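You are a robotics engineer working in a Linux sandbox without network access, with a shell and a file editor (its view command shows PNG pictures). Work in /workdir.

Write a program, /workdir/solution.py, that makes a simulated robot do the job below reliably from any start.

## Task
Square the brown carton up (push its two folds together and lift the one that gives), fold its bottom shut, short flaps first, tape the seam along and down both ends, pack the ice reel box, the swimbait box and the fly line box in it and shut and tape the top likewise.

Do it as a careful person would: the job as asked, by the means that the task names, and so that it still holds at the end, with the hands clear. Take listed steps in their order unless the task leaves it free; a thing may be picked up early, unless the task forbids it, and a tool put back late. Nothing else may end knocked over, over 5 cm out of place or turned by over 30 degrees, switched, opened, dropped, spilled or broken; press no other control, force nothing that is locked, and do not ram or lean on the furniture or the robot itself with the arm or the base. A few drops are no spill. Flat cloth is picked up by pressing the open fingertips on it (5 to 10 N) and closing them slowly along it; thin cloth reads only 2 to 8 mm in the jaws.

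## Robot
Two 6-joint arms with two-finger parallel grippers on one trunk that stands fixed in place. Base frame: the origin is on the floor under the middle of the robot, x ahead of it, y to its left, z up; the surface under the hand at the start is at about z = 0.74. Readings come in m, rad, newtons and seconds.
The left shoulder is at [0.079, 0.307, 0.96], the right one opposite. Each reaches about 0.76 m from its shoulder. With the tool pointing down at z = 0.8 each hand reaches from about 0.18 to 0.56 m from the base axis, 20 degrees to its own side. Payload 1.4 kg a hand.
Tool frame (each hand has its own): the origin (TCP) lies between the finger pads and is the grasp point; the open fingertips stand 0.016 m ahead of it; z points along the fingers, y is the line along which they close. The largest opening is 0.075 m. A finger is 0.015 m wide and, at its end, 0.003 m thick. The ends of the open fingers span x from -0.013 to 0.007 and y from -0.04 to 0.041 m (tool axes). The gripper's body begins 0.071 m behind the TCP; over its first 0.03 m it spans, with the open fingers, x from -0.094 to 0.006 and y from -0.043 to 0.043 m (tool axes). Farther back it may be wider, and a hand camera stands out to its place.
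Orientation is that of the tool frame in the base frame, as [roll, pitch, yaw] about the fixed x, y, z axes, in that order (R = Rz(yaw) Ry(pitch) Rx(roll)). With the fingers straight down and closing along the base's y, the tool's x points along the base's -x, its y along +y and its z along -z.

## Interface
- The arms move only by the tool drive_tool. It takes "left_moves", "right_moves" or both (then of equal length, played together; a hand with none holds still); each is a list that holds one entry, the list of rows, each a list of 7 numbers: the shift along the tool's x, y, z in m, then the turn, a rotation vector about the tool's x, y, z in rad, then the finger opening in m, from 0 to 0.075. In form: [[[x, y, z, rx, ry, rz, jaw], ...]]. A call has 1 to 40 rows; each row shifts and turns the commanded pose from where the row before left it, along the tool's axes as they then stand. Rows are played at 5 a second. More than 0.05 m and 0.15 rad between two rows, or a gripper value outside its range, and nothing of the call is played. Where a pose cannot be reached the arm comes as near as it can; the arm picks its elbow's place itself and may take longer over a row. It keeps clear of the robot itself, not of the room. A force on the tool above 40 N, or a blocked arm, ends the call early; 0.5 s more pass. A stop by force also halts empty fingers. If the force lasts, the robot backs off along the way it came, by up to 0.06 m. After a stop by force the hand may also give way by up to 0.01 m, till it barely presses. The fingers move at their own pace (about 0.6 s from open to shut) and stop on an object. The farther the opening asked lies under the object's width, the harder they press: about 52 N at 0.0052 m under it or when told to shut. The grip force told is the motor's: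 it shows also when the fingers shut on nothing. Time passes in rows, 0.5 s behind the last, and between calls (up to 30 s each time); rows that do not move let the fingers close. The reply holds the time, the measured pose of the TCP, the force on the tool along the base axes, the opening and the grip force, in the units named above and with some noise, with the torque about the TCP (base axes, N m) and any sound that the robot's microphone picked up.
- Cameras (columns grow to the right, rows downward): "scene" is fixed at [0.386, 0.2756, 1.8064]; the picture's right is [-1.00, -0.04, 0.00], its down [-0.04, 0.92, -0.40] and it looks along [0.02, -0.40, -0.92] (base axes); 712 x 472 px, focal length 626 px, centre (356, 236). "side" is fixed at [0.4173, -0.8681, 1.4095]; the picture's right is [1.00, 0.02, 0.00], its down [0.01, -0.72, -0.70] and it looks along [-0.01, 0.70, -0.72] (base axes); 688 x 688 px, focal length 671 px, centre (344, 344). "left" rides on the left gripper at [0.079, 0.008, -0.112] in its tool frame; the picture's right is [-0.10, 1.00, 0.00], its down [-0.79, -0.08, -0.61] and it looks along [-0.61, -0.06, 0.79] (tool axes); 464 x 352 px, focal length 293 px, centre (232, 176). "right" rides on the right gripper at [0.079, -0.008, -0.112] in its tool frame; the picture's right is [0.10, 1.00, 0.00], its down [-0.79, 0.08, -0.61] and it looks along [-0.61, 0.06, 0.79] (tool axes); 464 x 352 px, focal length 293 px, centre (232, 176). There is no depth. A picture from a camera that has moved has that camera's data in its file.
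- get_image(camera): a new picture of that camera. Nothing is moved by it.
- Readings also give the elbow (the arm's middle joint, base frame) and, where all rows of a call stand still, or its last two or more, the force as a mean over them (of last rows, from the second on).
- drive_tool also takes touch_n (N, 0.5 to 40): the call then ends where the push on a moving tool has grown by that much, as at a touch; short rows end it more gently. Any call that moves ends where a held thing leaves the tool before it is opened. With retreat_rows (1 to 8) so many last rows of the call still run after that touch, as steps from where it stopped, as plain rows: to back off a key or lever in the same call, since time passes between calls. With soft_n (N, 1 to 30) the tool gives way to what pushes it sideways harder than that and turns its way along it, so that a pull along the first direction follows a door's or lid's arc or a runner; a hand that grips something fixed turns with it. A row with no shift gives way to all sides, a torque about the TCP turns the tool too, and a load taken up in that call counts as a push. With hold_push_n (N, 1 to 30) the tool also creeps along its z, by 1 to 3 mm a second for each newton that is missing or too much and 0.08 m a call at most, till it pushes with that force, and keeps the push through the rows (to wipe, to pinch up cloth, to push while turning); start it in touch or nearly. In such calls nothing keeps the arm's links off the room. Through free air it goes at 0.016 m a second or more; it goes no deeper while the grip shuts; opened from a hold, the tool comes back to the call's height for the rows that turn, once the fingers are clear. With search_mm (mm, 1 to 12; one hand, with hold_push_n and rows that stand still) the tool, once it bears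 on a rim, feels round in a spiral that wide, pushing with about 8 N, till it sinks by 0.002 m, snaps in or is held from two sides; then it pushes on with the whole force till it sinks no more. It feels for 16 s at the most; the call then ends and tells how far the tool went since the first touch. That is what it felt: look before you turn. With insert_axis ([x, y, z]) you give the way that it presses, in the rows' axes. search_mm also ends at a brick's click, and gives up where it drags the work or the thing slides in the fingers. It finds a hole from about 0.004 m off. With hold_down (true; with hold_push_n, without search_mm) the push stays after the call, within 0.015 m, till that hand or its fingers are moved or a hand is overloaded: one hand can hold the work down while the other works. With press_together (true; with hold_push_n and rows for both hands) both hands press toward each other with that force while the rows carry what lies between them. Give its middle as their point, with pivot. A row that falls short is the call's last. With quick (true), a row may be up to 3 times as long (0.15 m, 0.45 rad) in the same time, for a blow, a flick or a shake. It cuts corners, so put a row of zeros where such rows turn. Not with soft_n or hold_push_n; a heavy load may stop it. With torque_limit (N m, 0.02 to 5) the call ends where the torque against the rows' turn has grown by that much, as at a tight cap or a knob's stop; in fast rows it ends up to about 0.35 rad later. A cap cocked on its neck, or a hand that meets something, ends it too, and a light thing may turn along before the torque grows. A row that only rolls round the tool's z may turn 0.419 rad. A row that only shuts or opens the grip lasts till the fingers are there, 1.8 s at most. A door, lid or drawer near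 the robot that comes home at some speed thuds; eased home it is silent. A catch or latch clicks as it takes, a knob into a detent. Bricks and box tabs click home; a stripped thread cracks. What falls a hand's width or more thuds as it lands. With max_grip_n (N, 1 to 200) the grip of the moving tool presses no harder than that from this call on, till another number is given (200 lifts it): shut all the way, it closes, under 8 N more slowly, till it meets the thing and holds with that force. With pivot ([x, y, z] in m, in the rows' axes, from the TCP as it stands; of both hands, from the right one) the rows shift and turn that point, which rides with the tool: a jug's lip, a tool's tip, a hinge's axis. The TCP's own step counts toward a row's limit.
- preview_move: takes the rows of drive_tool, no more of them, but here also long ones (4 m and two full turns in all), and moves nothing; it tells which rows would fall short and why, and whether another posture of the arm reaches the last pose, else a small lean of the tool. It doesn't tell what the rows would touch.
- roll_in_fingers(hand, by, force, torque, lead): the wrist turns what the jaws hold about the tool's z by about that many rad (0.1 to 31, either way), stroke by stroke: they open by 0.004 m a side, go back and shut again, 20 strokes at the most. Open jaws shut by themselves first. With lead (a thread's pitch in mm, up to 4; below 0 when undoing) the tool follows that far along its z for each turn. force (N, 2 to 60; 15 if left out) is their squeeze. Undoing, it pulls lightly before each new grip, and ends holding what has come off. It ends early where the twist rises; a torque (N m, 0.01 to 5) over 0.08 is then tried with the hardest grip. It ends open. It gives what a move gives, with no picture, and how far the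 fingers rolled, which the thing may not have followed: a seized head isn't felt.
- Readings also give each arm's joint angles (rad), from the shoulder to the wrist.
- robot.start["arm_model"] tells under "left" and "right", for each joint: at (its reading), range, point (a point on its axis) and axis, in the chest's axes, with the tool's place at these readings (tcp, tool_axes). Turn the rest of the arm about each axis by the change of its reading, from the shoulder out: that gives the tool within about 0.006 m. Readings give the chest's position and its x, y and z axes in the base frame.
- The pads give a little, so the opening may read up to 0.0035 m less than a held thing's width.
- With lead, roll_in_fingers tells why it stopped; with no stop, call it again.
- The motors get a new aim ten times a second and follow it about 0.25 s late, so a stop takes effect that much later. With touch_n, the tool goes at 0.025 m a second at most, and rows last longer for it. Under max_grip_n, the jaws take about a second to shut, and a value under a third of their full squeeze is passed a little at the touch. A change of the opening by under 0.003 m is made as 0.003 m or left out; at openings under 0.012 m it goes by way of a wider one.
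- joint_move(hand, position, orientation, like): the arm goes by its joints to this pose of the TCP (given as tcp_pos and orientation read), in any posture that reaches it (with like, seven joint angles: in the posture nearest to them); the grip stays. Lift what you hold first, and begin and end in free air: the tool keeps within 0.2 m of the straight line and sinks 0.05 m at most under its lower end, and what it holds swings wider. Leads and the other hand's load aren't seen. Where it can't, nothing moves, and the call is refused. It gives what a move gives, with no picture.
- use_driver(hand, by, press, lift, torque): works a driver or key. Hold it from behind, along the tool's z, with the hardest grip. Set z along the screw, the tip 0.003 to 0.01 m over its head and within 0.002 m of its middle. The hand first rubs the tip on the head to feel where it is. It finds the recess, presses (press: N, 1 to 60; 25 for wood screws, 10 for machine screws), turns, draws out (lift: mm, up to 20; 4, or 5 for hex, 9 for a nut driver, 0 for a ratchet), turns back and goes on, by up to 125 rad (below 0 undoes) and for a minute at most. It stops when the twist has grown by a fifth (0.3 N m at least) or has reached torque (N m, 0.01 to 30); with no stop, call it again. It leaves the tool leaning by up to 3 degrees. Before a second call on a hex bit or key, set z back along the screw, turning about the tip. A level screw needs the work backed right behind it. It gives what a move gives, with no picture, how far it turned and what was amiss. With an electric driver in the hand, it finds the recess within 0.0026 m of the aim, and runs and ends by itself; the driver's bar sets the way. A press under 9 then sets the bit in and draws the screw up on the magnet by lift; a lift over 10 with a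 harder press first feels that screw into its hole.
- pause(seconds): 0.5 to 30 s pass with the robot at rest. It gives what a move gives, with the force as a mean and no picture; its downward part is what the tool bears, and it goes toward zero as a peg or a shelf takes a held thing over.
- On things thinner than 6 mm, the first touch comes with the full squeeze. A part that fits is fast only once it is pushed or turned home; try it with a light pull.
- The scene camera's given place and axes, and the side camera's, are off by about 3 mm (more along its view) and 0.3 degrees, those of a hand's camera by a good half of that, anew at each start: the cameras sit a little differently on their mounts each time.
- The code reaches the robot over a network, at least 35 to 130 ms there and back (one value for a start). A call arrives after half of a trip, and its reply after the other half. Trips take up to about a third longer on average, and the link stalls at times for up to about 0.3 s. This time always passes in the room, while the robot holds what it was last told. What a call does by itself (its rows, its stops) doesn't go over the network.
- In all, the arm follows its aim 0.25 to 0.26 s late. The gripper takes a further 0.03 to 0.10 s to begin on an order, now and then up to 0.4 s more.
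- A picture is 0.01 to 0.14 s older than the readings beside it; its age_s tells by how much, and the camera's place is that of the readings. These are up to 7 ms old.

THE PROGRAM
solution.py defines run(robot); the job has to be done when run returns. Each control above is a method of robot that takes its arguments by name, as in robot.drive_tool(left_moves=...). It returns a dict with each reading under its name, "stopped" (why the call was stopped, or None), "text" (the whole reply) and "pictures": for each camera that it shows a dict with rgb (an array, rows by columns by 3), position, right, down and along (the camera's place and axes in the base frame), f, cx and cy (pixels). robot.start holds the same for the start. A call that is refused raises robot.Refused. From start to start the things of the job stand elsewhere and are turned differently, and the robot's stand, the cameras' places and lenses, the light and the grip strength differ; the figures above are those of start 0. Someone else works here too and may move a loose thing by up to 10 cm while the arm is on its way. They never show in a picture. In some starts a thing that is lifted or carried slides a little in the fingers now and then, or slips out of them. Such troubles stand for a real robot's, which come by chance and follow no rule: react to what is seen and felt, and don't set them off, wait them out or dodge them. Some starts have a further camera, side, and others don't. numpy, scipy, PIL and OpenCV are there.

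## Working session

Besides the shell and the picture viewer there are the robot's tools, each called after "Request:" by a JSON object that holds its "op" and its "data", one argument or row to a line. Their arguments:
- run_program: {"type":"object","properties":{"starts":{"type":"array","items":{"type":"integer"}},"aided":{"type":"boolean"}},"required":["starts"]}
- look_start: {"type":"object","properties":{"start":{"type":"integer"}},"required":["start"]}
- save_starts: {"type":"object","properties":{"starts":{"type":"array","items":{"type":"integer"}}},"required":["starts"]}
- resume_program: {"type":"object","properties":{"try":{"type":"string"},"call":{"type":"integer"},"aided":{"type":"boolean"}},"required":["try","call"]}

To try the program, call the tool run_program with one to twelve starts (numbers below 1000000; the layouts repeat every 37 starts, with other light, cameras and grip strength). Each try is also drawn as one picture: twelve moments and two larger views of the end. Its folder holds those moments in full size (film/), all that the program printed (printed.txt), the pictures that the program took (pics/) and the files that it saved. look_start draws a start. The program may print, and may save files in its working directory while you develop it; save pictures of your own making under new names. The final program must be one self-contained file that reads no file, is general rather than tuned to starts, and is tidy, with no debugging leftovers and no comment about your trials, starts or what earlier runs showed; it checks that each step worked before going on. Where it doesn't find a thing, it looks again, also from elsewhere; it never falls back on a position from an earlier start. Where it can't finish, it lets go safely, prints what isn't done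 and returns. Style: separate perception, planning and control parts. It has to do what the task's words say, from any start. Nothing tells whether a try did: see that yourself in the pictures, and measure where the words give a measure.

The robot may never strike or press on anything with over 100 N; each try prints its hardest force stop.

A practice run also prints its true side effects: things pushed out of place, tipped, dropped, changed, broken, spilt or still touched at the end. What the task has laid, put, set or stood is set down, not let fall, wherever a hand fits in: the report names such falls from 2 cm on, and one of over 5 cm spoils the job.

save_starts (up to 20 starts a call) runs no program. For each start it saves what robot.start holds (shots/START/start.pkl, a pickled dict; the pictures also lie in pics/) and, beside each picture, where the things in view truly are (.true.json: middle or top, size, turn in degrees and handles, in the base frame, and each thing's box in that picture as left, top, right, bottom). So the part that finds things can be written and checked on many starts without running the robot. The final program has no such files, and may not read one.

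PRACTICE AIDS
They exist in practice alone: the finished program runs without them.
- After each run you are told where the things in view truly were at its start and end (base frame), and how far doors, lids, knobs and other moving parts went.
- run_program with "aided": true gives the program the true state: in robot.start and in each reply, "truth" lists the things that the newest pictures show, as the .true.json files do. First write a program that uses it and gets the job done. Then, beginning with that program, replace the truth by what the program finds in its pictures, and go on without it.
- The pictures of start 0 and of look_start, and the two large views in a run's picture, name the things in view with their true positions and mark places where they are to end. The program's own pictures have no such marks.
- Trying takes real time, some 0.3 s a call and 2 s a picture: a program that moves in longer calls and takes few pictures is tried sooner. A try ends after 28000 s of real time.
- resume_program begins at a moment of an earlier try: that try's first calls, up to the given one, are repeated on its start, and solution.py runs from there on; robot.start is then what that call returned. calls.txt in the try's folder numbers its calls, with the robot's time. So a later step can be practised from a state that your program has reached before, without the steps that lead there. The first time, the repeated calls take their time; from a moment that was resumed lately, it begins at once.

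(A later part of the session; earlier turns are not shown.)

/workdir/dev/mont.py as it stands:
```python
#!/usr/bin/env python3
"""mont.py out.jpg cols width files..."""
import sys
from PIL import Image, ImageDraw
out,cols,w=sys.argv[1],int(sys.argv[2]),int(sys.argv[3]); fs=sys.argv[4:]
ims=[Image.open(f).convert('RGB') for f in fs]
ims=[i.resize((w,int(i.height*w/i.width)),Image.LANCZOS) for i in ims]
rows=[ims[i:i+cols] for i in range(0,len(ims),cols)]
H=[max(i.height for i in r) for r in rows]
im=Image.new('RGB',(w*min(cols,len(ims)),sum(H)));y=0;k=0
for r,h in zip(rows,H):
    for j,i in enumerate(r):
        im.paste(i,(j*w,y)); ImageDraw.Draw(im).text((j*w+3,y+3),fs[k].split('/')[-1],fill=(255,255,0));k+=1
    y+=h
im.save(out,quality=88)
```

```bash
cd /workdir && cat src/47*; python3 dev/mont.py v/a.jpg 4 480 runs/127_start292/film/0[4-9]*.png runs/127_start292/film/1*.png
```

```text
# ----------------------------------------------------------------------------------------------
# Planning: taking the tape gun up and laying it down. It is the right hand's tool
# ----------------------------------------------------------------------------------------------

GUN_OPENING, GUN_HOVER = 0.055, 0.06


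def gun_grip(camera, along, rake, depth=0.008):
    """Tool poses in the gun's frame that take the handle from the hub's side; camera is 1 where that is at the nose."""
    camera, along, depth = (np.asarray(values)[..., None] for values in (camera, along, depth))
    return pose(along * X + HANDLE[1] * Y - depth * Z, tool_axes(swung(-Z, X, rake), camera * swung(X, Z, rake)))


def gun_grips(gun):
    """All grips on the handle from above that keep off the roll and the plate, and how much speaks against each."""
    over = quarters_over(gun.frame)
    camera, along, rake, depth = grid(vec(-1, 1), vec(-0.115, -0.09, -0.075, -0.045), np.arange(-40, 41, 10) * DEG,
                                      vec(0.008, 0) if over else vec(0.008))
    grips = turned(gun_grip(camera, along, rake, depth), -over * SHUT * X, HANDLE)
    hand = moved_balls(grips, np.vstack([both_fingers(GUN_OPENING), PALM_BALLS]))
    room = clearance(hand, gun.solids + moved(pose(), gun.screens[:1] if over else [], 0.003))
    costs = np.abs(along + 0.045) + 0.05 * np.abs(rake) + 10 * np.maximum(0.008 - room, 0) + 3 * (0.008 - depth)
    return grips[room > 0.002], costs[room > 0.002]


def backed_off(grips):
    """These grips, drawn back square to the handle till the fingers are clear of it."""
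    return shifted(grips, -GUN_HOVER * unit(grips[..., :3, 2] * (0, 1, 1)))


def gun_worth(scene, frames, grips):
    """The worth of taking or leaving the gun at these poses with these grips."""
    tools, hovers = ((frames @ poses).reshape(-1, 4, 4) for poses in (grips, backed_off(grips)))
    score = worth("right", [tools, hovers], GUN_OPENING, scene.blocks(GUN))
    balls = arm_balls("right", tools, GUN_OPENING)
    score[(clearance(balls, [TABLE_BLOCK]) < -0.001) | (clearance(balls[:, LINKS], [TABLE_BLOCK]) < 0.04)] = 0
    return score.reshape((frames @ grips).shape[:-2])


def gun_spots(scene, frames, room):
    """Those poses at which the gun lies on the table and clear of other things."""
    balls = moved_balls(frames, scene.things[GUN].load(pose()))
    free = clearance(balls, scene.blocks(GUN) + TRUNK) > room
    return frames[free & (scene.inland(apply(frames, [ROLL, ROLLER])).min(axis=1) > 0.01)]


def drag_on_gun(scene, hand, start, way, blocks=()):
    """The worth of pressing the fingertips on a spot of the gun and drawing them along a way, and that stroke.

    Fingers that lean far, and more so toward their edge, slide on their smooth backs.
    """
    axes, spots = attitudes(range(0, 61, 10), 20), start + np.linspace(0, 1, 4)[:, None] * way
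    score = worth(hand, [placed(TIP, axes, spot) for spot in (start + 0.03 * Z, *spots)], 0,
                  [*scene.blocks(GUN), *blocks, TABLE_BLOCK])
    holds = np.minimum(-axes[:, 2, 2], 0.87) - 0.5 * np.maximum(np.abs(axes[:, 2, 0]) - 0.45, 0)
    rating = np.where(score > LEAST, np.minimum(score, 0.2) + holds, 0)
    return rating.max(), pressed_along(hand, axes[best(rating, "reach the " + GUN)], spots, 10)


def plan_topple(scene, side=1):
    """The worth of tipping a gun on edge onto its plate (side 1) or hub, the stroke on its roll, and its pose then."""
    gun = scene.things[GUN]
    middle, upper = apply(gun.frame, ROLL), side * gun.frame[:3, 2]
    foot = middle * (1, 1, 0) + TABLE * Z - GUN_WIDTH / 2 * upper
    goal, = some(gun_spots(scene, turned(gun.frame, SHUT * cross(upper, Z), foot)[None], 0.003), "to tip the " + GUN)
    start = middle + ROLL_RADIUS * Z - 0.012 * upper
    return *best_plan(lambda hand: drag_on_gun(scene, hand, start, -0.065 * upper, gun.blocks()[:1]), HANDS), goal


def plan_drag(scene):
    """A stroke that draws a gun beyond a grip's reach toward where it is handy; and its pose then.

    On edge, it would roll away under the fingers, so it is laid flat first.
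    """
    gun = scene.things[GUN]
    if quarters_over(gun.frame) % 2 and planned_worth(plan_topple, scene, -1):
        return plan_topple(scene, -1)[1:]
    top = apply(gun.frame, ROLL) * (1, 1, 2) - TABLE * Z
    length, turn = grid(vec(0.05, 0.08, 0.12), np.arange(0, 360, 15) * DEG)
    ways = length[:, None] * swung(X, Y, turn)
    gains = slide_gains(scene, GUN, ways)

    def drag(choice):
        hand, k = choice
        score, stroke = drag_on_gun(scene, hand, top, ways[k])
        return score + 4 * gains[k], stroke, shifted(gun.frame, ways[k])

    return best_plan(drag, itertools.product(HANDS, np.argsort(-gains)[:6]))[1:]


def gun_stands(scene, home, grip):
    """Poses beside the work from which the gun can be taken with this grip, the best first."""
    spots = spots_in((0.27, 0.56), (-0.62, -0.39), 0.025)
    frames = gun_spots(scene, scattered(home, spots, np.arange(0, 101, 12) * DEG), 0.03)
    distance, angle = gap(frames, home)
    score = gun_worth(scene, frames, grip)
    rating = np.minimum(score, 0.22) - 0.3 * distance - 0.03 * angle - np.maximum(frames[:, 1, 3] + 0.46, 0)
    order = np.argsort(-rating)
    return some(frames[order[score[order] > 2 * LEAST][:60]], "to lay the " + GUN)


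def open_spots(scene, axes, turns):
    """Poses with free table all round for a gun with these axes, turned by these angles; those most inland first."""
    spots = spots_in((0.3, 0.58), (-0.6, -0.3), 0.04)
    frames = gun_spots(scene, scattered(scene.things[GUN].resting(pose(axes=axes)), spots, turns * DEG), 0.04)
    frames = frames[scene.inland(apply(frames, HANDLE - 0.06 * X)) > 0.015]
    return some(frames[np.argsort(-scene.inland(frames[:, :3, 3]))], "to lay the " + GUN)


def righting_poses(scene):
    """Poses in which a gun that has fallen on its edge or hub tips a quarter turn toward lying hub up, when let go.

    On its edge, it is left with its handle toward the robot, in reach for the next quarter turn.
    """
    over = quarters_over(scene.things[GUN].frame)
    if abs(over) == 2:
        return open_spots(scene, rot(-104 * DEG * X) @ rot(-12 * DEG * Z), np.arange(-90, 1, 15))
    return open_spots(scene, rot(over * 20 * DEG * X), np.arange(0, 360, 30))


def plan_gun_shift(scene, goals):
    """A grip with which the gun can be taken where it is and laid down at one of the goals; and that goal."""
    grips, costs = gun_grips(scene.things[GUN])
    score = np.minimum(gun_worth(scene, scene.things[GUN].frame, grips), gun_worth(scene, goals[:, None], grips))
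    rating = 1 + np.minimum(score, 0.2) - costs - np.linspace(0, 0.07, len(goals))[:, None]
    goal, grip = best(some(np.where(score > LEAST, rating, 0), "to lay the " + GUN), "move the " + GUN)
    return grips[grip], goals[goal]


def plan_righting(scene):
    """A grip and a goal that right a fallen gun by a quarter turn, or else lay it where that can be done next."""
    gun, goals = scene.things[GUN], righting_poses(scene)
    with contextlib.suppress(NoWay):
        return plan_gun_shift(scene, goals)
    grips = gun_grips(gun)[0]
    grips = some(grips[gun_worth(scene, goals[:, None], grips).max(axis=0) > 1.5 * LEAST], "to right the " + GUN)
    stands = open_spots(scene, gun.frame[:3, :3], np.arange(0, 360, 30))
    return plan_gun_shift(scene, stands[gun_worth(scene, stands[:, None], grips).max(axis=1) > 3 * LEAST])
```

View /workdir/v/a.jpg

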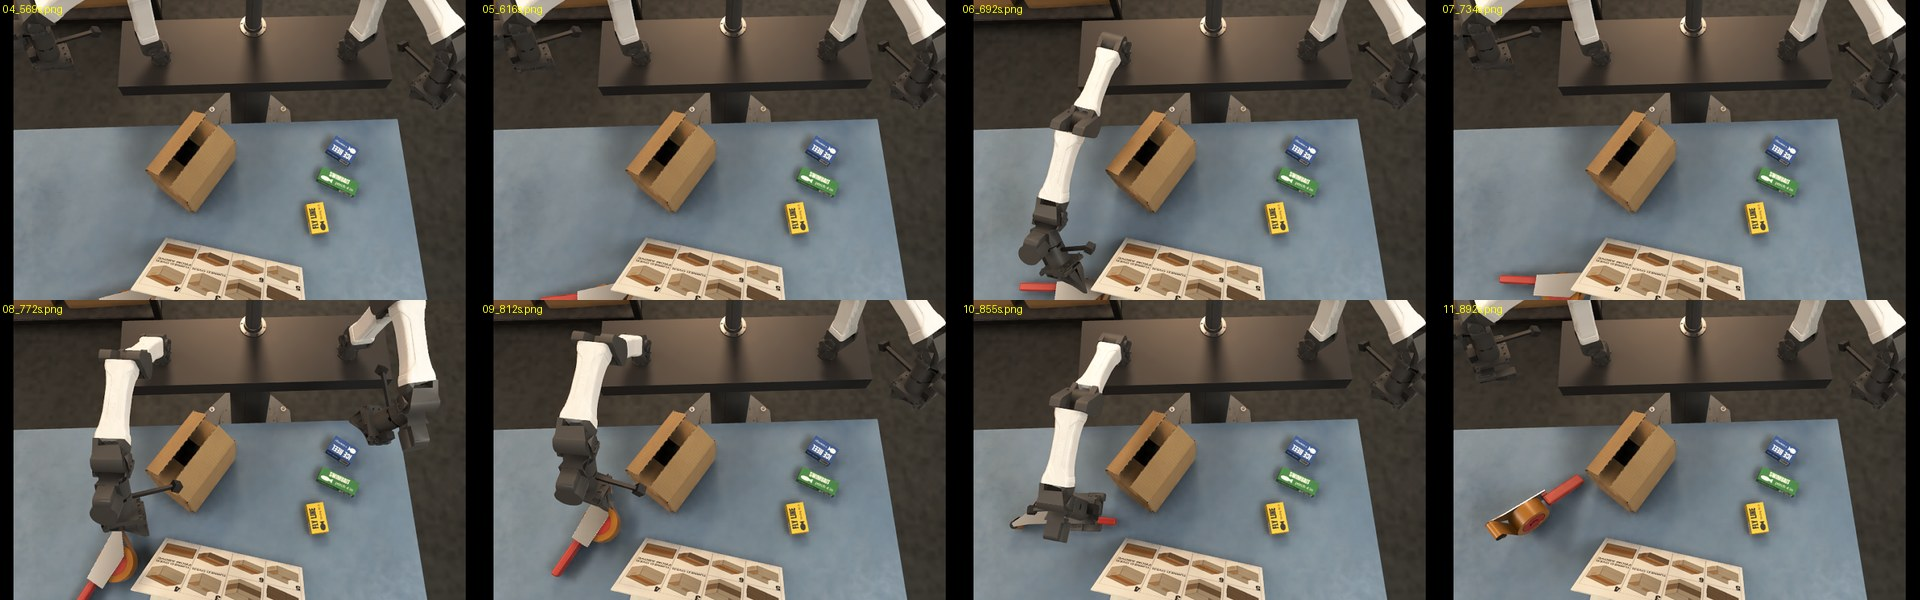

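```bash
cd /workdir && sed -n 275,500p runs/127_start292/calls.txt | cut -c1-150
```

```text
275 510.9 s drive_tool
276 512.3 s drive_tool
277 512.4 s get_image
278 512.5 s get_image
279 512.6 s get_image
280 518.3 s drive_tool
281 518.4 s get_image
282 518.5 s get_image
283 518.6 s get_image
284 520.4 s drive_tool
285 522.4 s drive_tool
286 523.8 s drive_tool
287 528.3 s drive_tool
288 529.1 s drive_tool
289 532.3 s drive_tool
290 535.1 s drive_tool
291 535.2 s get_image
292 535.4 s get_image
293 535.6 s get_image
294 535.8 s get_image
295 535.9 s get_image
296 539.5 s drive_tool
297 539.6 s get_image
298 543.0 s drive_tool
299 543.1 s get_image
300 543.2 s get_image
301 543.3 s get_image
302 546.7 s drive_tool
303 546.8 s get_image
304 550.3 s drive_tool
305 553.3 s drive_tool
306 553.4 s get_image
307 553.5 s get_image
308 558.6 s drive_tool
309 558.7 s get_image
310 564.0 s drive_tool
311 564.1 s get_image
312 564.2 s get_image
313 564.4 s get_image
314 569.0 s drive_tool
315 569.1 s get_image
316 569.2 s get_image
317 572.5 s drive_tool
318 572.6 s get_image
319 579.2 s drive_tool
320 580.8 s drive_tool
321 580.9 s get_image
322 581.0 s get_image
323 581.3 s get_image
324 581.4 s get_image
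325 581.5 s get_image
326 585.2 s drive_tool
327 585.3 s get_image
328 588.7 s drive_tool
329 588.8 s get_image
330 588.9 s get_image
331 589.0 s get_image
332 592.6 s drive_tool
333 592.7 s get_image
334 596.4 s drive_tool
335 599.4 s drive_tool
336 599.5 s get_image
337 599.6 s get_image
338 604.8 s drive_tool
339 604.9 s get_image
340 610.6 s drive_tool
341 610.7 s get_image
342 610.8 s get_image
343 610.9 s get_image
344 616.1 s drive_tool
345 616.2 s get_image
346 616.3 s get_image
347 624.7 s drive_tool
348 625.9 s drive_tool
349 628.1 s drive_tool
350 632.0 s drive_tool
351 632.0 s get_image
352 632.1 s get_image
353 632.4 s get_image
354 632.5 s get_image
355 632.7 s get_image
356 636.3 s drive_tool
357 636.4 s get_image
358 639.8 s drive_tool
359 639.9 s get_image
360 640.0 s get_image
361 640.1 s get_image
362 643.5 s drive_tool
363 643.6 s get_image
364 647.3 s drive_tool
365 650.3 s drive_tool
366 650.4 s get_image
367 650.5 s get_image
368 656.0 s drive_tool
369 656.0 s get_image
370 661.4 s drive_tool
371 661.5 s get_image
372 661.6 s get_image
373 661.7 s get_image
374 671.1 s drive_tool
375 671.2 s get_image
376 671.3 s get_image
377 671.5 s get_image
378 680.2 s drive_tool
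379 682.0 s drive_tool
380 684.5 s drive_tool
381 684.6 s get_image
382 684.7 s get_image
383 684.8 s get_image
384 692.2 s drive_tool
385 692.3 s get_image
386 692.5 s get_image
387 692.6 s get_image
388 701.3 s drive_tool
389 702.7 s drive_tool
390 705.4 s drive_tool
391 705.4 s get_image
392 705.5 s get_image
393 705.7 s get_image
394 710.4 s drive_tool
395 710.5 s get_image
396 710.6 s get_image
397 710.7 s get_image
398 719.8 s drive_tool
399 720.8 s drive_tool
400 722.5 s drive_tool
401 722.6 s get_image
402 722.7 s get_image
403 722.8 s get_image
404 726.5 s drive_tool
405 726.6 s get_image
406 726.7 s get_image
407 726.8 s get_image
408 729.9 s drive_tool
409 733.5 s drive_tool
410 733.6 s get_image
411 733.7 s get_image
412 734.1 s get_image
413 734.2 s get_image
414 734.3 s get_image
415 738.0 s drive_tool
416 738.1 s get_image
417 741.5 s drive_tool
418 741.6 s get_image
419 741.7 s get_image
420 741.8 s get_image
421 745.3 s drive_tool
422 745.4 s get_image
423 750.8 s drive_tool
424 750.9 s get_image
425 751.0 s get_image
426 751.1 s get_image
427 757.5 s drive_tool
428 758.5 s drive_tool
429 758.6 s get_image
430 758.8 s get_image
431 758.9 s get_image
432 767.6 s drive_tool
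433 768.8 s drive_tool
434 770.9 s drive_tool
435 771.9 s drive_tool
436 772.0 s get_image
437 772.1 s get_image
438 772.2 s get_image
439 776.1 s drive_tool
440 779.7 s drive_tool
441 780.7 s drive_tool
442 780.8 s get_image
443 780.9 s get_image
444 790.1 s drive_tool
445 791.1 s drive_tool
446 791.2 s get_image
447 802.0 s drive_tool
448 802.1 s get_image
449 802.2 s get_image
450 802.3 s get_image
451 809.6 s drive_tool
452 811.6 s drive_tool
453 811.7 s get_image
454 811.8 s get_image
455 811.9 s get_image
456 823.1 s drive_tool
457 823.2 s get_image
458 823.3 s get_image
459 823.4 s get_image
460 830.8 s drive_tool
461 833.4 s drive_tool
462 833.5 s get_image
463 833.6 s get_image
464 833.7 s get_image
465 840.4 s drive_tool
466 840.5 s get_image
467 840.6 s get_image
468 840.8 s get_image
469 842.5 s drive_tool
470 844.3 s drive_tool
471 845.8 s drive_tool
472 849.8 s drive_tool
473 851.2 s drive_tool
474 852.0 s drive_tool
475 853.6 s drive_tool
476 854.8 s drive_tool
477 854.9 s get_image
478 855.0 s get_image
479 855.1 s get_image
480 861.9 s drive_tool
481 862.0 s get_image
482 862.1 s get_image
483 862.2 s get_image
484 864.0 s drive_tool
485 866.0 s drive_tool
486 867.4 s drive_tool
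487 873.2 s drive_tool
488 874.6 s drive_tool
489 875.6 s drive_tool
490 877.4 s drive_tool
491 878.8 s drive_tool
492 881.2 s drive_tool
493 885.5 s drive_tool
494 885.6 s get_image
495 885.7 s get_image
496 885.8 s get_image
497 889.0 s drive_tool
498 892.4 s drive_tool
```

```bash
cd /workdir; cat dev/mk.sh; ls dev exp
```

```text
#!/bin/bash
# mk.sh [KEY=value ...] : development build.  RESUME=runs/x/state_k.pkl STOP=n NO_SIDE=1 KEEP=1 EXTRA=file
cd /workdir; RESUME=; STOP=99; NO_SIDE=0; KEEP=0; EXTRA=; SPLIT=; for a in "$@"; do eval "$a"; done
{ cat src/*.py; echo "RESUME='/workdir/$RESUME';STOP_BEFORE=$STOP;NO_SIDE=$NO_SIDE;KEEP_VIEWS=$KEEP;SPLIT='$SPLIT'"; cat dev/wrap.py $EXTRA; } > solution.py; python3 -c "import ast;ast.parse(open('solution.py').read())"
dev:
at.sh
body.py
boxmap.py
boxmap2.py
boxsim.py
cal.py
cal1.py
cal2.py
cover.py
crop.py
dry.py
dry_extra.py
dryrun.py
ed.py
ends.py
fake.py
final.sh
find.py
fitarm.py
fits.py
flapreg.py
flaps.py
gunlog.sh
gunmap.py
gunway.py
handview.py
hold.py
inside.py
items.py
lab.py
last.sh
lay.pkl
layouts.py
leaf.pkl
leaf.py
lint.py
load.py
log.sh
maps.py
mk.sh
mont.py
nose.py
old44_turned.py
pack.py
plan.py
rect.py
refit.py
roll.py
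scenes.py
st1.py
st10.py
st11.py
st12.py
st13.py
st14.py
st15.py
st16.py
st17.py
st18.py
st19.py
st2.py
st20.py
st21.py
st22.py
st23.py
st24.py
st25.py
st26.py
st27.py
st28.py
st29.py
st3.py
st30.py
st4.py
st5.py
st6.py
st7.py
st8.py
st9.py
sum.py
sum2.py
t.py
table.pkl
tail.py
tapeview.py
tip.py
tip2.py
tip3.py
tip4.py
vis.py
wrap.py

exp:
after.py
b1.py
c1.py
d1.py
d2.py
d3.py
drop.py
e217.py
f1.py
f2.py
f3.py
f4.py
f5.py
f6.py
f7.py
f8.py
f9.py
fl.py
fl2.py
flip53.py
g1.py
g2.py
h1.py
half.py
half2.py
m1.py
mo.py
mo2.py
mo3.py
p1.py
pk.py
q1.py
q2.py
q3.py
q4.py
q5.py
q6.py
r1.py
s324.py
sq1.py
sq2.py
sq3.py
sq4.py
sq5.py
sq6.py
sq7.py
sq8.py
sqlog.py
start.txt
stop1.py
t1.py
t2.py
t3.py
t4.py
t5.py
t6.py
t7.py
t8.py
t9.py
tk.py
```

```bash
cd /workdir && cat src/20_arm.py; cat src/25*; cat runs/128_start285/printed.txt | head -60
```

```text
# ----------------------------------------------------------------------------------------------
# The arm's kinematics
# ----------------------------------------------------------------------------------------------

ARM_BASE = {"left": vec(0.06, 0.3, 0.96), "right": vec(0.06, -0.3, 0.96)}
SHOULDER_OFFSET, UPPER_ARM, FOREARM, FOREARM_BEND, WRIST_LINK = 0.02, 0.264, 0.2522, 0.2403, 0.074
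WRIST_IN_TOOL = vec(-0.044, 0, -0.1663)
TIP = vec(-0.003, 0, 0.016)
JOINT_LOW = vec(-2.58, -1.535, 0.30, -1.535, -1.535, -2.059)
JOINT_HIGH = vec(2.58, 2.059, 3.054, 1.535, 1.535, 2.059)
SERVO_GIVE = 1 / vec(320, 400, 300, 15, 15, 15)
LINK_GIVE = vec(1.5, 1.7, 0.7, 8, 8, 8) / 1000
LINK_MASSES = vec(1.0, 1.0, 0.35, 0.35, 0.6)
# The errors of the pose of each arm's base and of its joint angles; set by the calibration.
ARM_ERRORS = dict.fromkeys(HANDS, (np.eye(4), np.zeros(6)))


def arm_posture(hand, tool):
    """Joint angles (yaw, shoulder, elbow, wrist pitch, wrist yaw, roll) and the arm's corner points."""
    centre = apply(tool, WRIST_IN_TOOL)
    yaw = heading(centre - ARM_BASE[hand])
    out = swung(X, Y, yaw)
    along = tool[..., :3, 2]
    pitch = np.arctan2(dot(along, out), along[..., 2]) % (2 * np.pi)
    link, axis = swung(Z, out, pitch), swung(Z, out, pitch - np.pi / 2)
    wrist_yaw = np.arctan2(dot(cross(link, along), axis), dot(link, along))
    roll = np.arctan2(dot(tool[..., :3, 1], axis), -dot(tool[..., :3, 0], axis))
    shoulder = ARM_BASE[hand] + SHOULDER_OFFSET * out
    wrist = centre - WRIST_LINK * link
    span = wrist - shoulder
    cosine = (dot(span, span) - UPPER_ARM ** 2 - FOREARM ** 2) / (2 * UPPER_ARM * FOREARM)
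    bend = np.arccos(np.clip(cosine, -1, 1))
    lift = np.arctan2(dot(span, out), span[..., 2]) - np.arctan2(FOREARM * np.sin(bend),
                                                                 UPPER_ARM + FOREARM * np.cos(bend))
    elbow = shoulder + UPPER_ARM * swung(Z, out, lift)
    bend = bend + FOREARM_BEND
    joints = [yaw, lift, bend - 2 * np.maximum(cosine - 1, 0), pitch - lift - bend, wrist_yaw, roll]
    return np.stack(joints, axis=-1), (shoulder, elbow, wrist, centre)


def reach_margin(hand, tool):
    """How far the nearest joint is from its end; below zero where the pose is out of reach."""
    base, offsets = ARM_ERRORS[hand]
    joints = arm_posture(hand, inverse(base) @ tool)[0] - offsets
    return np.minimum(joints - JOINT_LOW, JOINT_HIGH - joints).min(axis=-1)


def arm_forward(hand, joints):
    """Tool pose for these joint angles, with a point on each joint's axis and the axes."""
    yaw, lift, bend, wrist_pitch, wrist_yaw, roll = np.moveaxis(joints, -1, 0)
    out = swung(X, Y, yaw)
    across = cross(Z, out)
    pitch = lift + bend + wrist_pitch
    link, axis = swung(Z, out, pitch), swung(Z, out, pitch - np.pi / 2)
    shoulder = ARM_BASE[hand] + SHOULDER_OFFSET * out
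    elbow = shoulder + UPPER_ARM * swung(Z, out, lift)
    wrist = elbow + FOREARM * swung(Z, out, lift + bend - FOREARM_BEND)
    centre = wrist + WRIST_LINK * link
    along = swung(link, cross(axis, link), wrist_yaw)
    axes = tool_axes(along, swung(-axis, cross(axis, along), roll))
    points = np.stack([shoulder - SHOULDER_OFFSET * out, shoulder, elbow, wrist, centre, centre], axis=-2)
    turns = np.stack([Z + 0 * out, across, across, across, axis, along], axis=-2)
    return placed(WRIST_IN_TOOL, axes, centre), points, turns


def joint_torques(hand, tool, force, point=TIP):
    _, points, turns = arm_forward(hand, arm_posture(hand, tool)[0])
    return dot(cross(turns, apply(tool, point)[..., None, :] - points), np.asarray(force)[..., None, :])


def bent(hand, tool, change):
    """The tool's pose after small changes of the joint angles."""
    return arm_forward(hand, arm_posture(hand, tool)[0] + change)[0]


def pressing(hand, tool, force, point=TIP):
    """The pose to command so that the soft arm holds the tool here while its point pushes with a force."""
    return bent(hand, tool, joint_torques(hand, tool, force, point) * (SERVO_GIVE + LINK_GIVE))


def sag(hand, tool):
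    """How far the arm's own weight bends each joint, unseen by the motors."""
    _, points, turns = arm_forward(hand, arm_posture(hand, tool)[0])
    shoulder, elbow, wrist, centre = np.moveaxis(points, -2, 0)[1:5]
    middles = [(shoulder + elbow) / 2, (elbow + wrist) / 2, 0.3 * wrist + 0.7 * centre, centre,
               apply(tool, (-0.044, 0, -0.09))]
    torques = sum(-9.81 * mass * cross(turns, middle[..., None, :] - points)[..., 2] * (np.arange(6) < link + 2)
                  for link, (mass, middle) in enumerate(zip(LINK_MASSES, middles)))
    return torques * LINK_GIVE


# ----------------------------------------------------------------------------------------------
# The robot's shape and its clearance. Arms are sets of balls, obstacles are blocks
# ----------------------------------------------------------------------------------------------

OPEN = 0.075
FINGER_BALLS = np.array(
    [(x, 0.002, 0.012, 0.004) for x in (-0.009, 0.001)]
    + [(x, 0.003, -0.002, 0.005) for x in (-0.018, -0.008, 0.001)]
    + [(x, 0.005, -0.02, 0.007) for x in (-0.031, -0.016, -0.001)]
    + [(x, 0.008, -0.04, 0.009) for x in (-0.05, -0.027, -0.004)]
    + [(x, 0.011, -0.064, 0.012) for x in (-0.09, -0.062, -0.034, -0.006)])
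PALM_BALLS = np.array(
    [(x, y, -0.083, 0.016) for x in (-0.082, -0.044, -0.008) for y in (-0.03, 0, 0.03)]
    + [(-0.044, 0, -0.11, 0.031), (-0.044, 0, -0.14, 0.031), (-0.085, 0, -0.11, 0.018)]
    + [(x, 0, -0.123, 0.009) for x in (0, 0.02, 0.04, 0.06)] + [(0.085, 0, -0.123, 0.018)])
LINK_RADII = vec(0.036, 0.038, 0.045, 0.04, 0.04, 0.04, 0.04, 0.05, 0.04, 0.04, 0.04, 0.05)
LIMB_ENDS = (15, 30, 39, 42, 47, 49, 55, 59)
FINGERS, PALM, LINKS, UPPER_LINK = slice(0, 30), slice(30, 47), slice(47, 59), slice(55, 59)
TABLE_BLOCK = Block(pose((0.6, 0, TABLE - 0.25)), (1.0, 2.4, 0.5))
TRUNK = [Block(pose((0, 0, 0.83)), (0.32, 0.88, 0.07)), Block(pose((-0.02, 0, 1.3)), (0.09, 0.09, 1.0))]
PLINTHS = [Block(pose(base - 0.06 * Z), (0.09, 0.09, 0.1)) for base in ARM_BASE.values()]


def with_radii(points, radii):
    return np.concatenate([points, np.broadcast_to(radii[:, None], points.shape[:-1] + (1,))], axis=-1)


def moved_balls(frame, balls):
    return with_radii(apply(frame, balls[:, :3]), balls[:, 3])


def arm_balls(hand, tool, opening, load=None):
    """Fingers, palm, links and, last, what the hand carries."""
    finger = FINGER_BALLS + (0, opening / 2, 0, 0)
    joints, (shoulder, elbow, wrist, centre) = arm_posture(hand, tool)
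    motor = centre + 0.066 * swung(Z, swung(X, Y, joints[..., 0]), joints[..., 1:4].sum(axis=-1) - np.pi / 2)
    links = [centre, motor] + [wrist + share * (elbow - wrist) for share in np.linspace(0, 1, 6)]
    links += [elbow + share * (shoulder - elbow) for share in (0.25, 0.5, 0.75, 1)]
    balls = [moved_balls(tool, np.vstack([finger, finger * (1, -1, 1, 1), PALM_BALLS])),
             with_radii(np.stack(links, axis=-2), LINK_RADII)]
    return np.concatenate(balls + ([] if load is None else [moved_balls(tool, load)]), axis=-2)


def clearance(balls, blocks):
    gaps = [(block.distance(balls[..., :3]) - balls[..., 3]).min(axis=-1) for block in blocks]
    return np.min(gaps, axis=0) if gaps else np.ones(balls.shape[:-2])


def spacing(first, second):
    """Smallest gap between two sets of balls."""
    a, b = first[..., :3], second[..., :3]
    squares = dot(a, a)[..., None] + dot(b, b)[..., None, :] - 2 * a @ np.swapaxes(b, -1, -2)
    return (np.sqrt(np.abs(squares)) - first[..., 3, None] - second[..., None, :, 3]).min(axis=(-1, -2))


def own_room(balls):
    """How far an arm and its load stay from the robot's body and from the arm's own upper part."""
    outer = np.delete(balls, np.arange(LINKS.start, LINKS.stop), axis=-2)
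    return np.min([clearance(balls, TRUNK) - 0.004, clearance(outer, PLINTHS) - 0.015,
                   spacing(outer, balls[..., UPPER_LINK, :]) - 0.02], axis=0)


def joint_line(start, end, step=0.04):
    count = int(np.ceil(np.abs((end - start) * (1, 1, 1, 0.6, 0.5, 0.4)).max() / step)) + 1
    return np.linspace(start, end, count + 1)[1:]


def shortened(line, tools_along, is_open, random, rounds=150):
    """A way by the joints with its detours cut, a few joints at a time."""
    def length(joints):
        tools = tools_along(joints)
        distance, angle = gap(tools[:-1], tools[1:])
        return np.sum(distance * (1 + 10 * np.maximum(tools[1:, 2, 3] - 1.05, 0)) + 0.1 * angle)

    for _ in range(rounds):
        first, last = np.sort(random.choice(len(line), 2, replace=False))
        part = line[first:last + 1]
        trial = part + random.choice([0, 0.4, 1], 6) * (np.linspace(part[0], part[-1], len(part)) - part)
        if length(trial) < length(part) - 0.002 and is_open(trial):
            line[first:last + 1] = trial
    return line


def free_path(hand, start, goal, rooms, wanted=0.025, attempts=1500):
    """Tool poses along a way by the joints that keeps all of rooms(tools) over the wanted clearance, or None.

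    Close to either end the way may be as tight as that end is.
    """
    def tools_along(line):
        return base @ arm_forward(hand, line)[0]

    def is_open(line):
        tools = tools_along(line)
        need = np.min([least + 0.25 * np.maximum(gap(tools, end)[0] - 0.03, -0.008)[:, None]
                       for end, least in tight], axis=0)
        ahead = dot(apply(tools, WRIST_IN_TOOL) - ARM_BASE[hand], swung(X, Y, line[:, 0]))
        return ahead.min() > 0.08 and np.all(rooms(tools) >= np.minimum(need, wanted))

    base, offsets = ARM_ERRORS[hand]
    low, high = JOINT_LOW + offsets, JOINT_HIGH + offsets
    ends = [np.clip(arm_posture(hand, inverse(base) @ tool)[0], low + 0.02, high - 0.02) for tool in (start, goal)]
    tight = [(tool, rooms(tool)) for tool in (start, goal, *map(tools_along, ends))]
    if is_open(joint_line(*ends)):
        return [*tools_along(joint_line(*ends)), goal]
    random, trees = np.random.default_rng(0), [[[end]] for end in ends]
    for attempt in range(attempts):
        grown, other = trees[attempt % 2], trees[1 - attempt % 2]
        branch = grown[random.integers(len(grown))]
        step = random.normal(size=6) * (0.5, 0.5, 0.5, 1, 1, 1) - (0, 0.3, 0.2, 0, 0, 0)
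        joints = np.clip(branch[-1] + step * random.choice([0.1, 0.3, 0.6]), low + 0.1, high - 0.1)
        if is_open(joint_line(branch[-1], joints)):
            grown.append(branch + [joints])
            for twig in sorted(other, key=lambda b: np.linalg.norm(b[-1] - joints))[:2]:
                if is_open(joint_line(joints, twig[-1])):
                    way = (grown[-1] + twig[::-1])[::1 - 2 * (attempt % 2)]
                    line = np.vstack([way[0], *map(joint_line, way, way[1:])])
                    return [*tools_along(shortened(line, tools_along, is_open, random)[1:]), goal]
    return None

clock: 852.1
left_tcp_pos: [0.5664, 0.3149, 0.8216]
left_orientation: [3.119, 0.115, 2.889]
left_contact_force: [-3.8, 1.0, -0.8]
left_moment: [-0.02, -0.24, 0.03]
left_finger_gap: 0.075
left_gripper_force: 0.0
left_joint angles: [-0.01, 1.23, 0.0, 0.513, 1.281, 1.562, -0.262]
left_elbow: [0.329, 0.3032, 1.0482]
right_tcp_pos: [0.3689, -0.0787, 0.9722]
right_orientation: [-2.511, 0.209, -0.658]
right_contact_force: [-0.4, 0.4, -0.4]
right_moment: [0.02, 0.02, -0.01]
right_finger_gap: 0.0295
right_gripper_force: 0.1
right_joint angles: [0.574, -0.096, 0.0, 2.094, 0.579, 1.208, -1.735]
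right_elbow: [0.0559, -0.303, 1.2229]
left joints allow a turn about the tool's z of: [1.745, -2.269]
chest position: [0.0001, 0.0, 0.96]
chest axes: [[1.0, 0.0, 0.0], [0.0, 1.0, 0.0], [0.0, 0.0, 1.0]]
stops so far: 1
clock: 855.0
left_tcp_pos: [0.5739, 0.3153, 0.8179]
left_orientation: [3.112, 0.143, 2.889]
left_contact_force: [-7.2, 0.5, -1.4]
left_mean force: [-5.13, -0.03, -0.92]
left_moment: [-0.04, -0.34, -0.02]
left_finger_gap: 0.075
left_gripper_force: 0.1
left_joint angles: [-0.01, 1.236, 0.0, 0.515, 1.246, 1.562, -0.262]
left_elbow: [0.3291, 0.3029, 1.0471]
right_tcp_pos: [0.3689, -0.0787, 0.9721]
right_orientation: [-2.511, 0.209, -0.658]
right_contact_force: [0.7, 0.5, 0.8]
right_mean force: [-0.13, -0.3, 0.22]
right_moment: [0.02, 0.03, -0.04]
right_finger_gap: 0.0295
right_gripper_force: 0.1
right_joint angles: [0.574, -0.096, 0.0, 2.094, 0.579, 1.208, -1.735]
right_elbow: [0.0559, -0.303, 1.2229]
chest position: [0.0001, 0.0, 0.96]
chest axes: [[1.0, 0.0, 0.0], [0.0, 1.0, 0.0], [0.0, 0.0, 1.0]]
stops so far: 1
```

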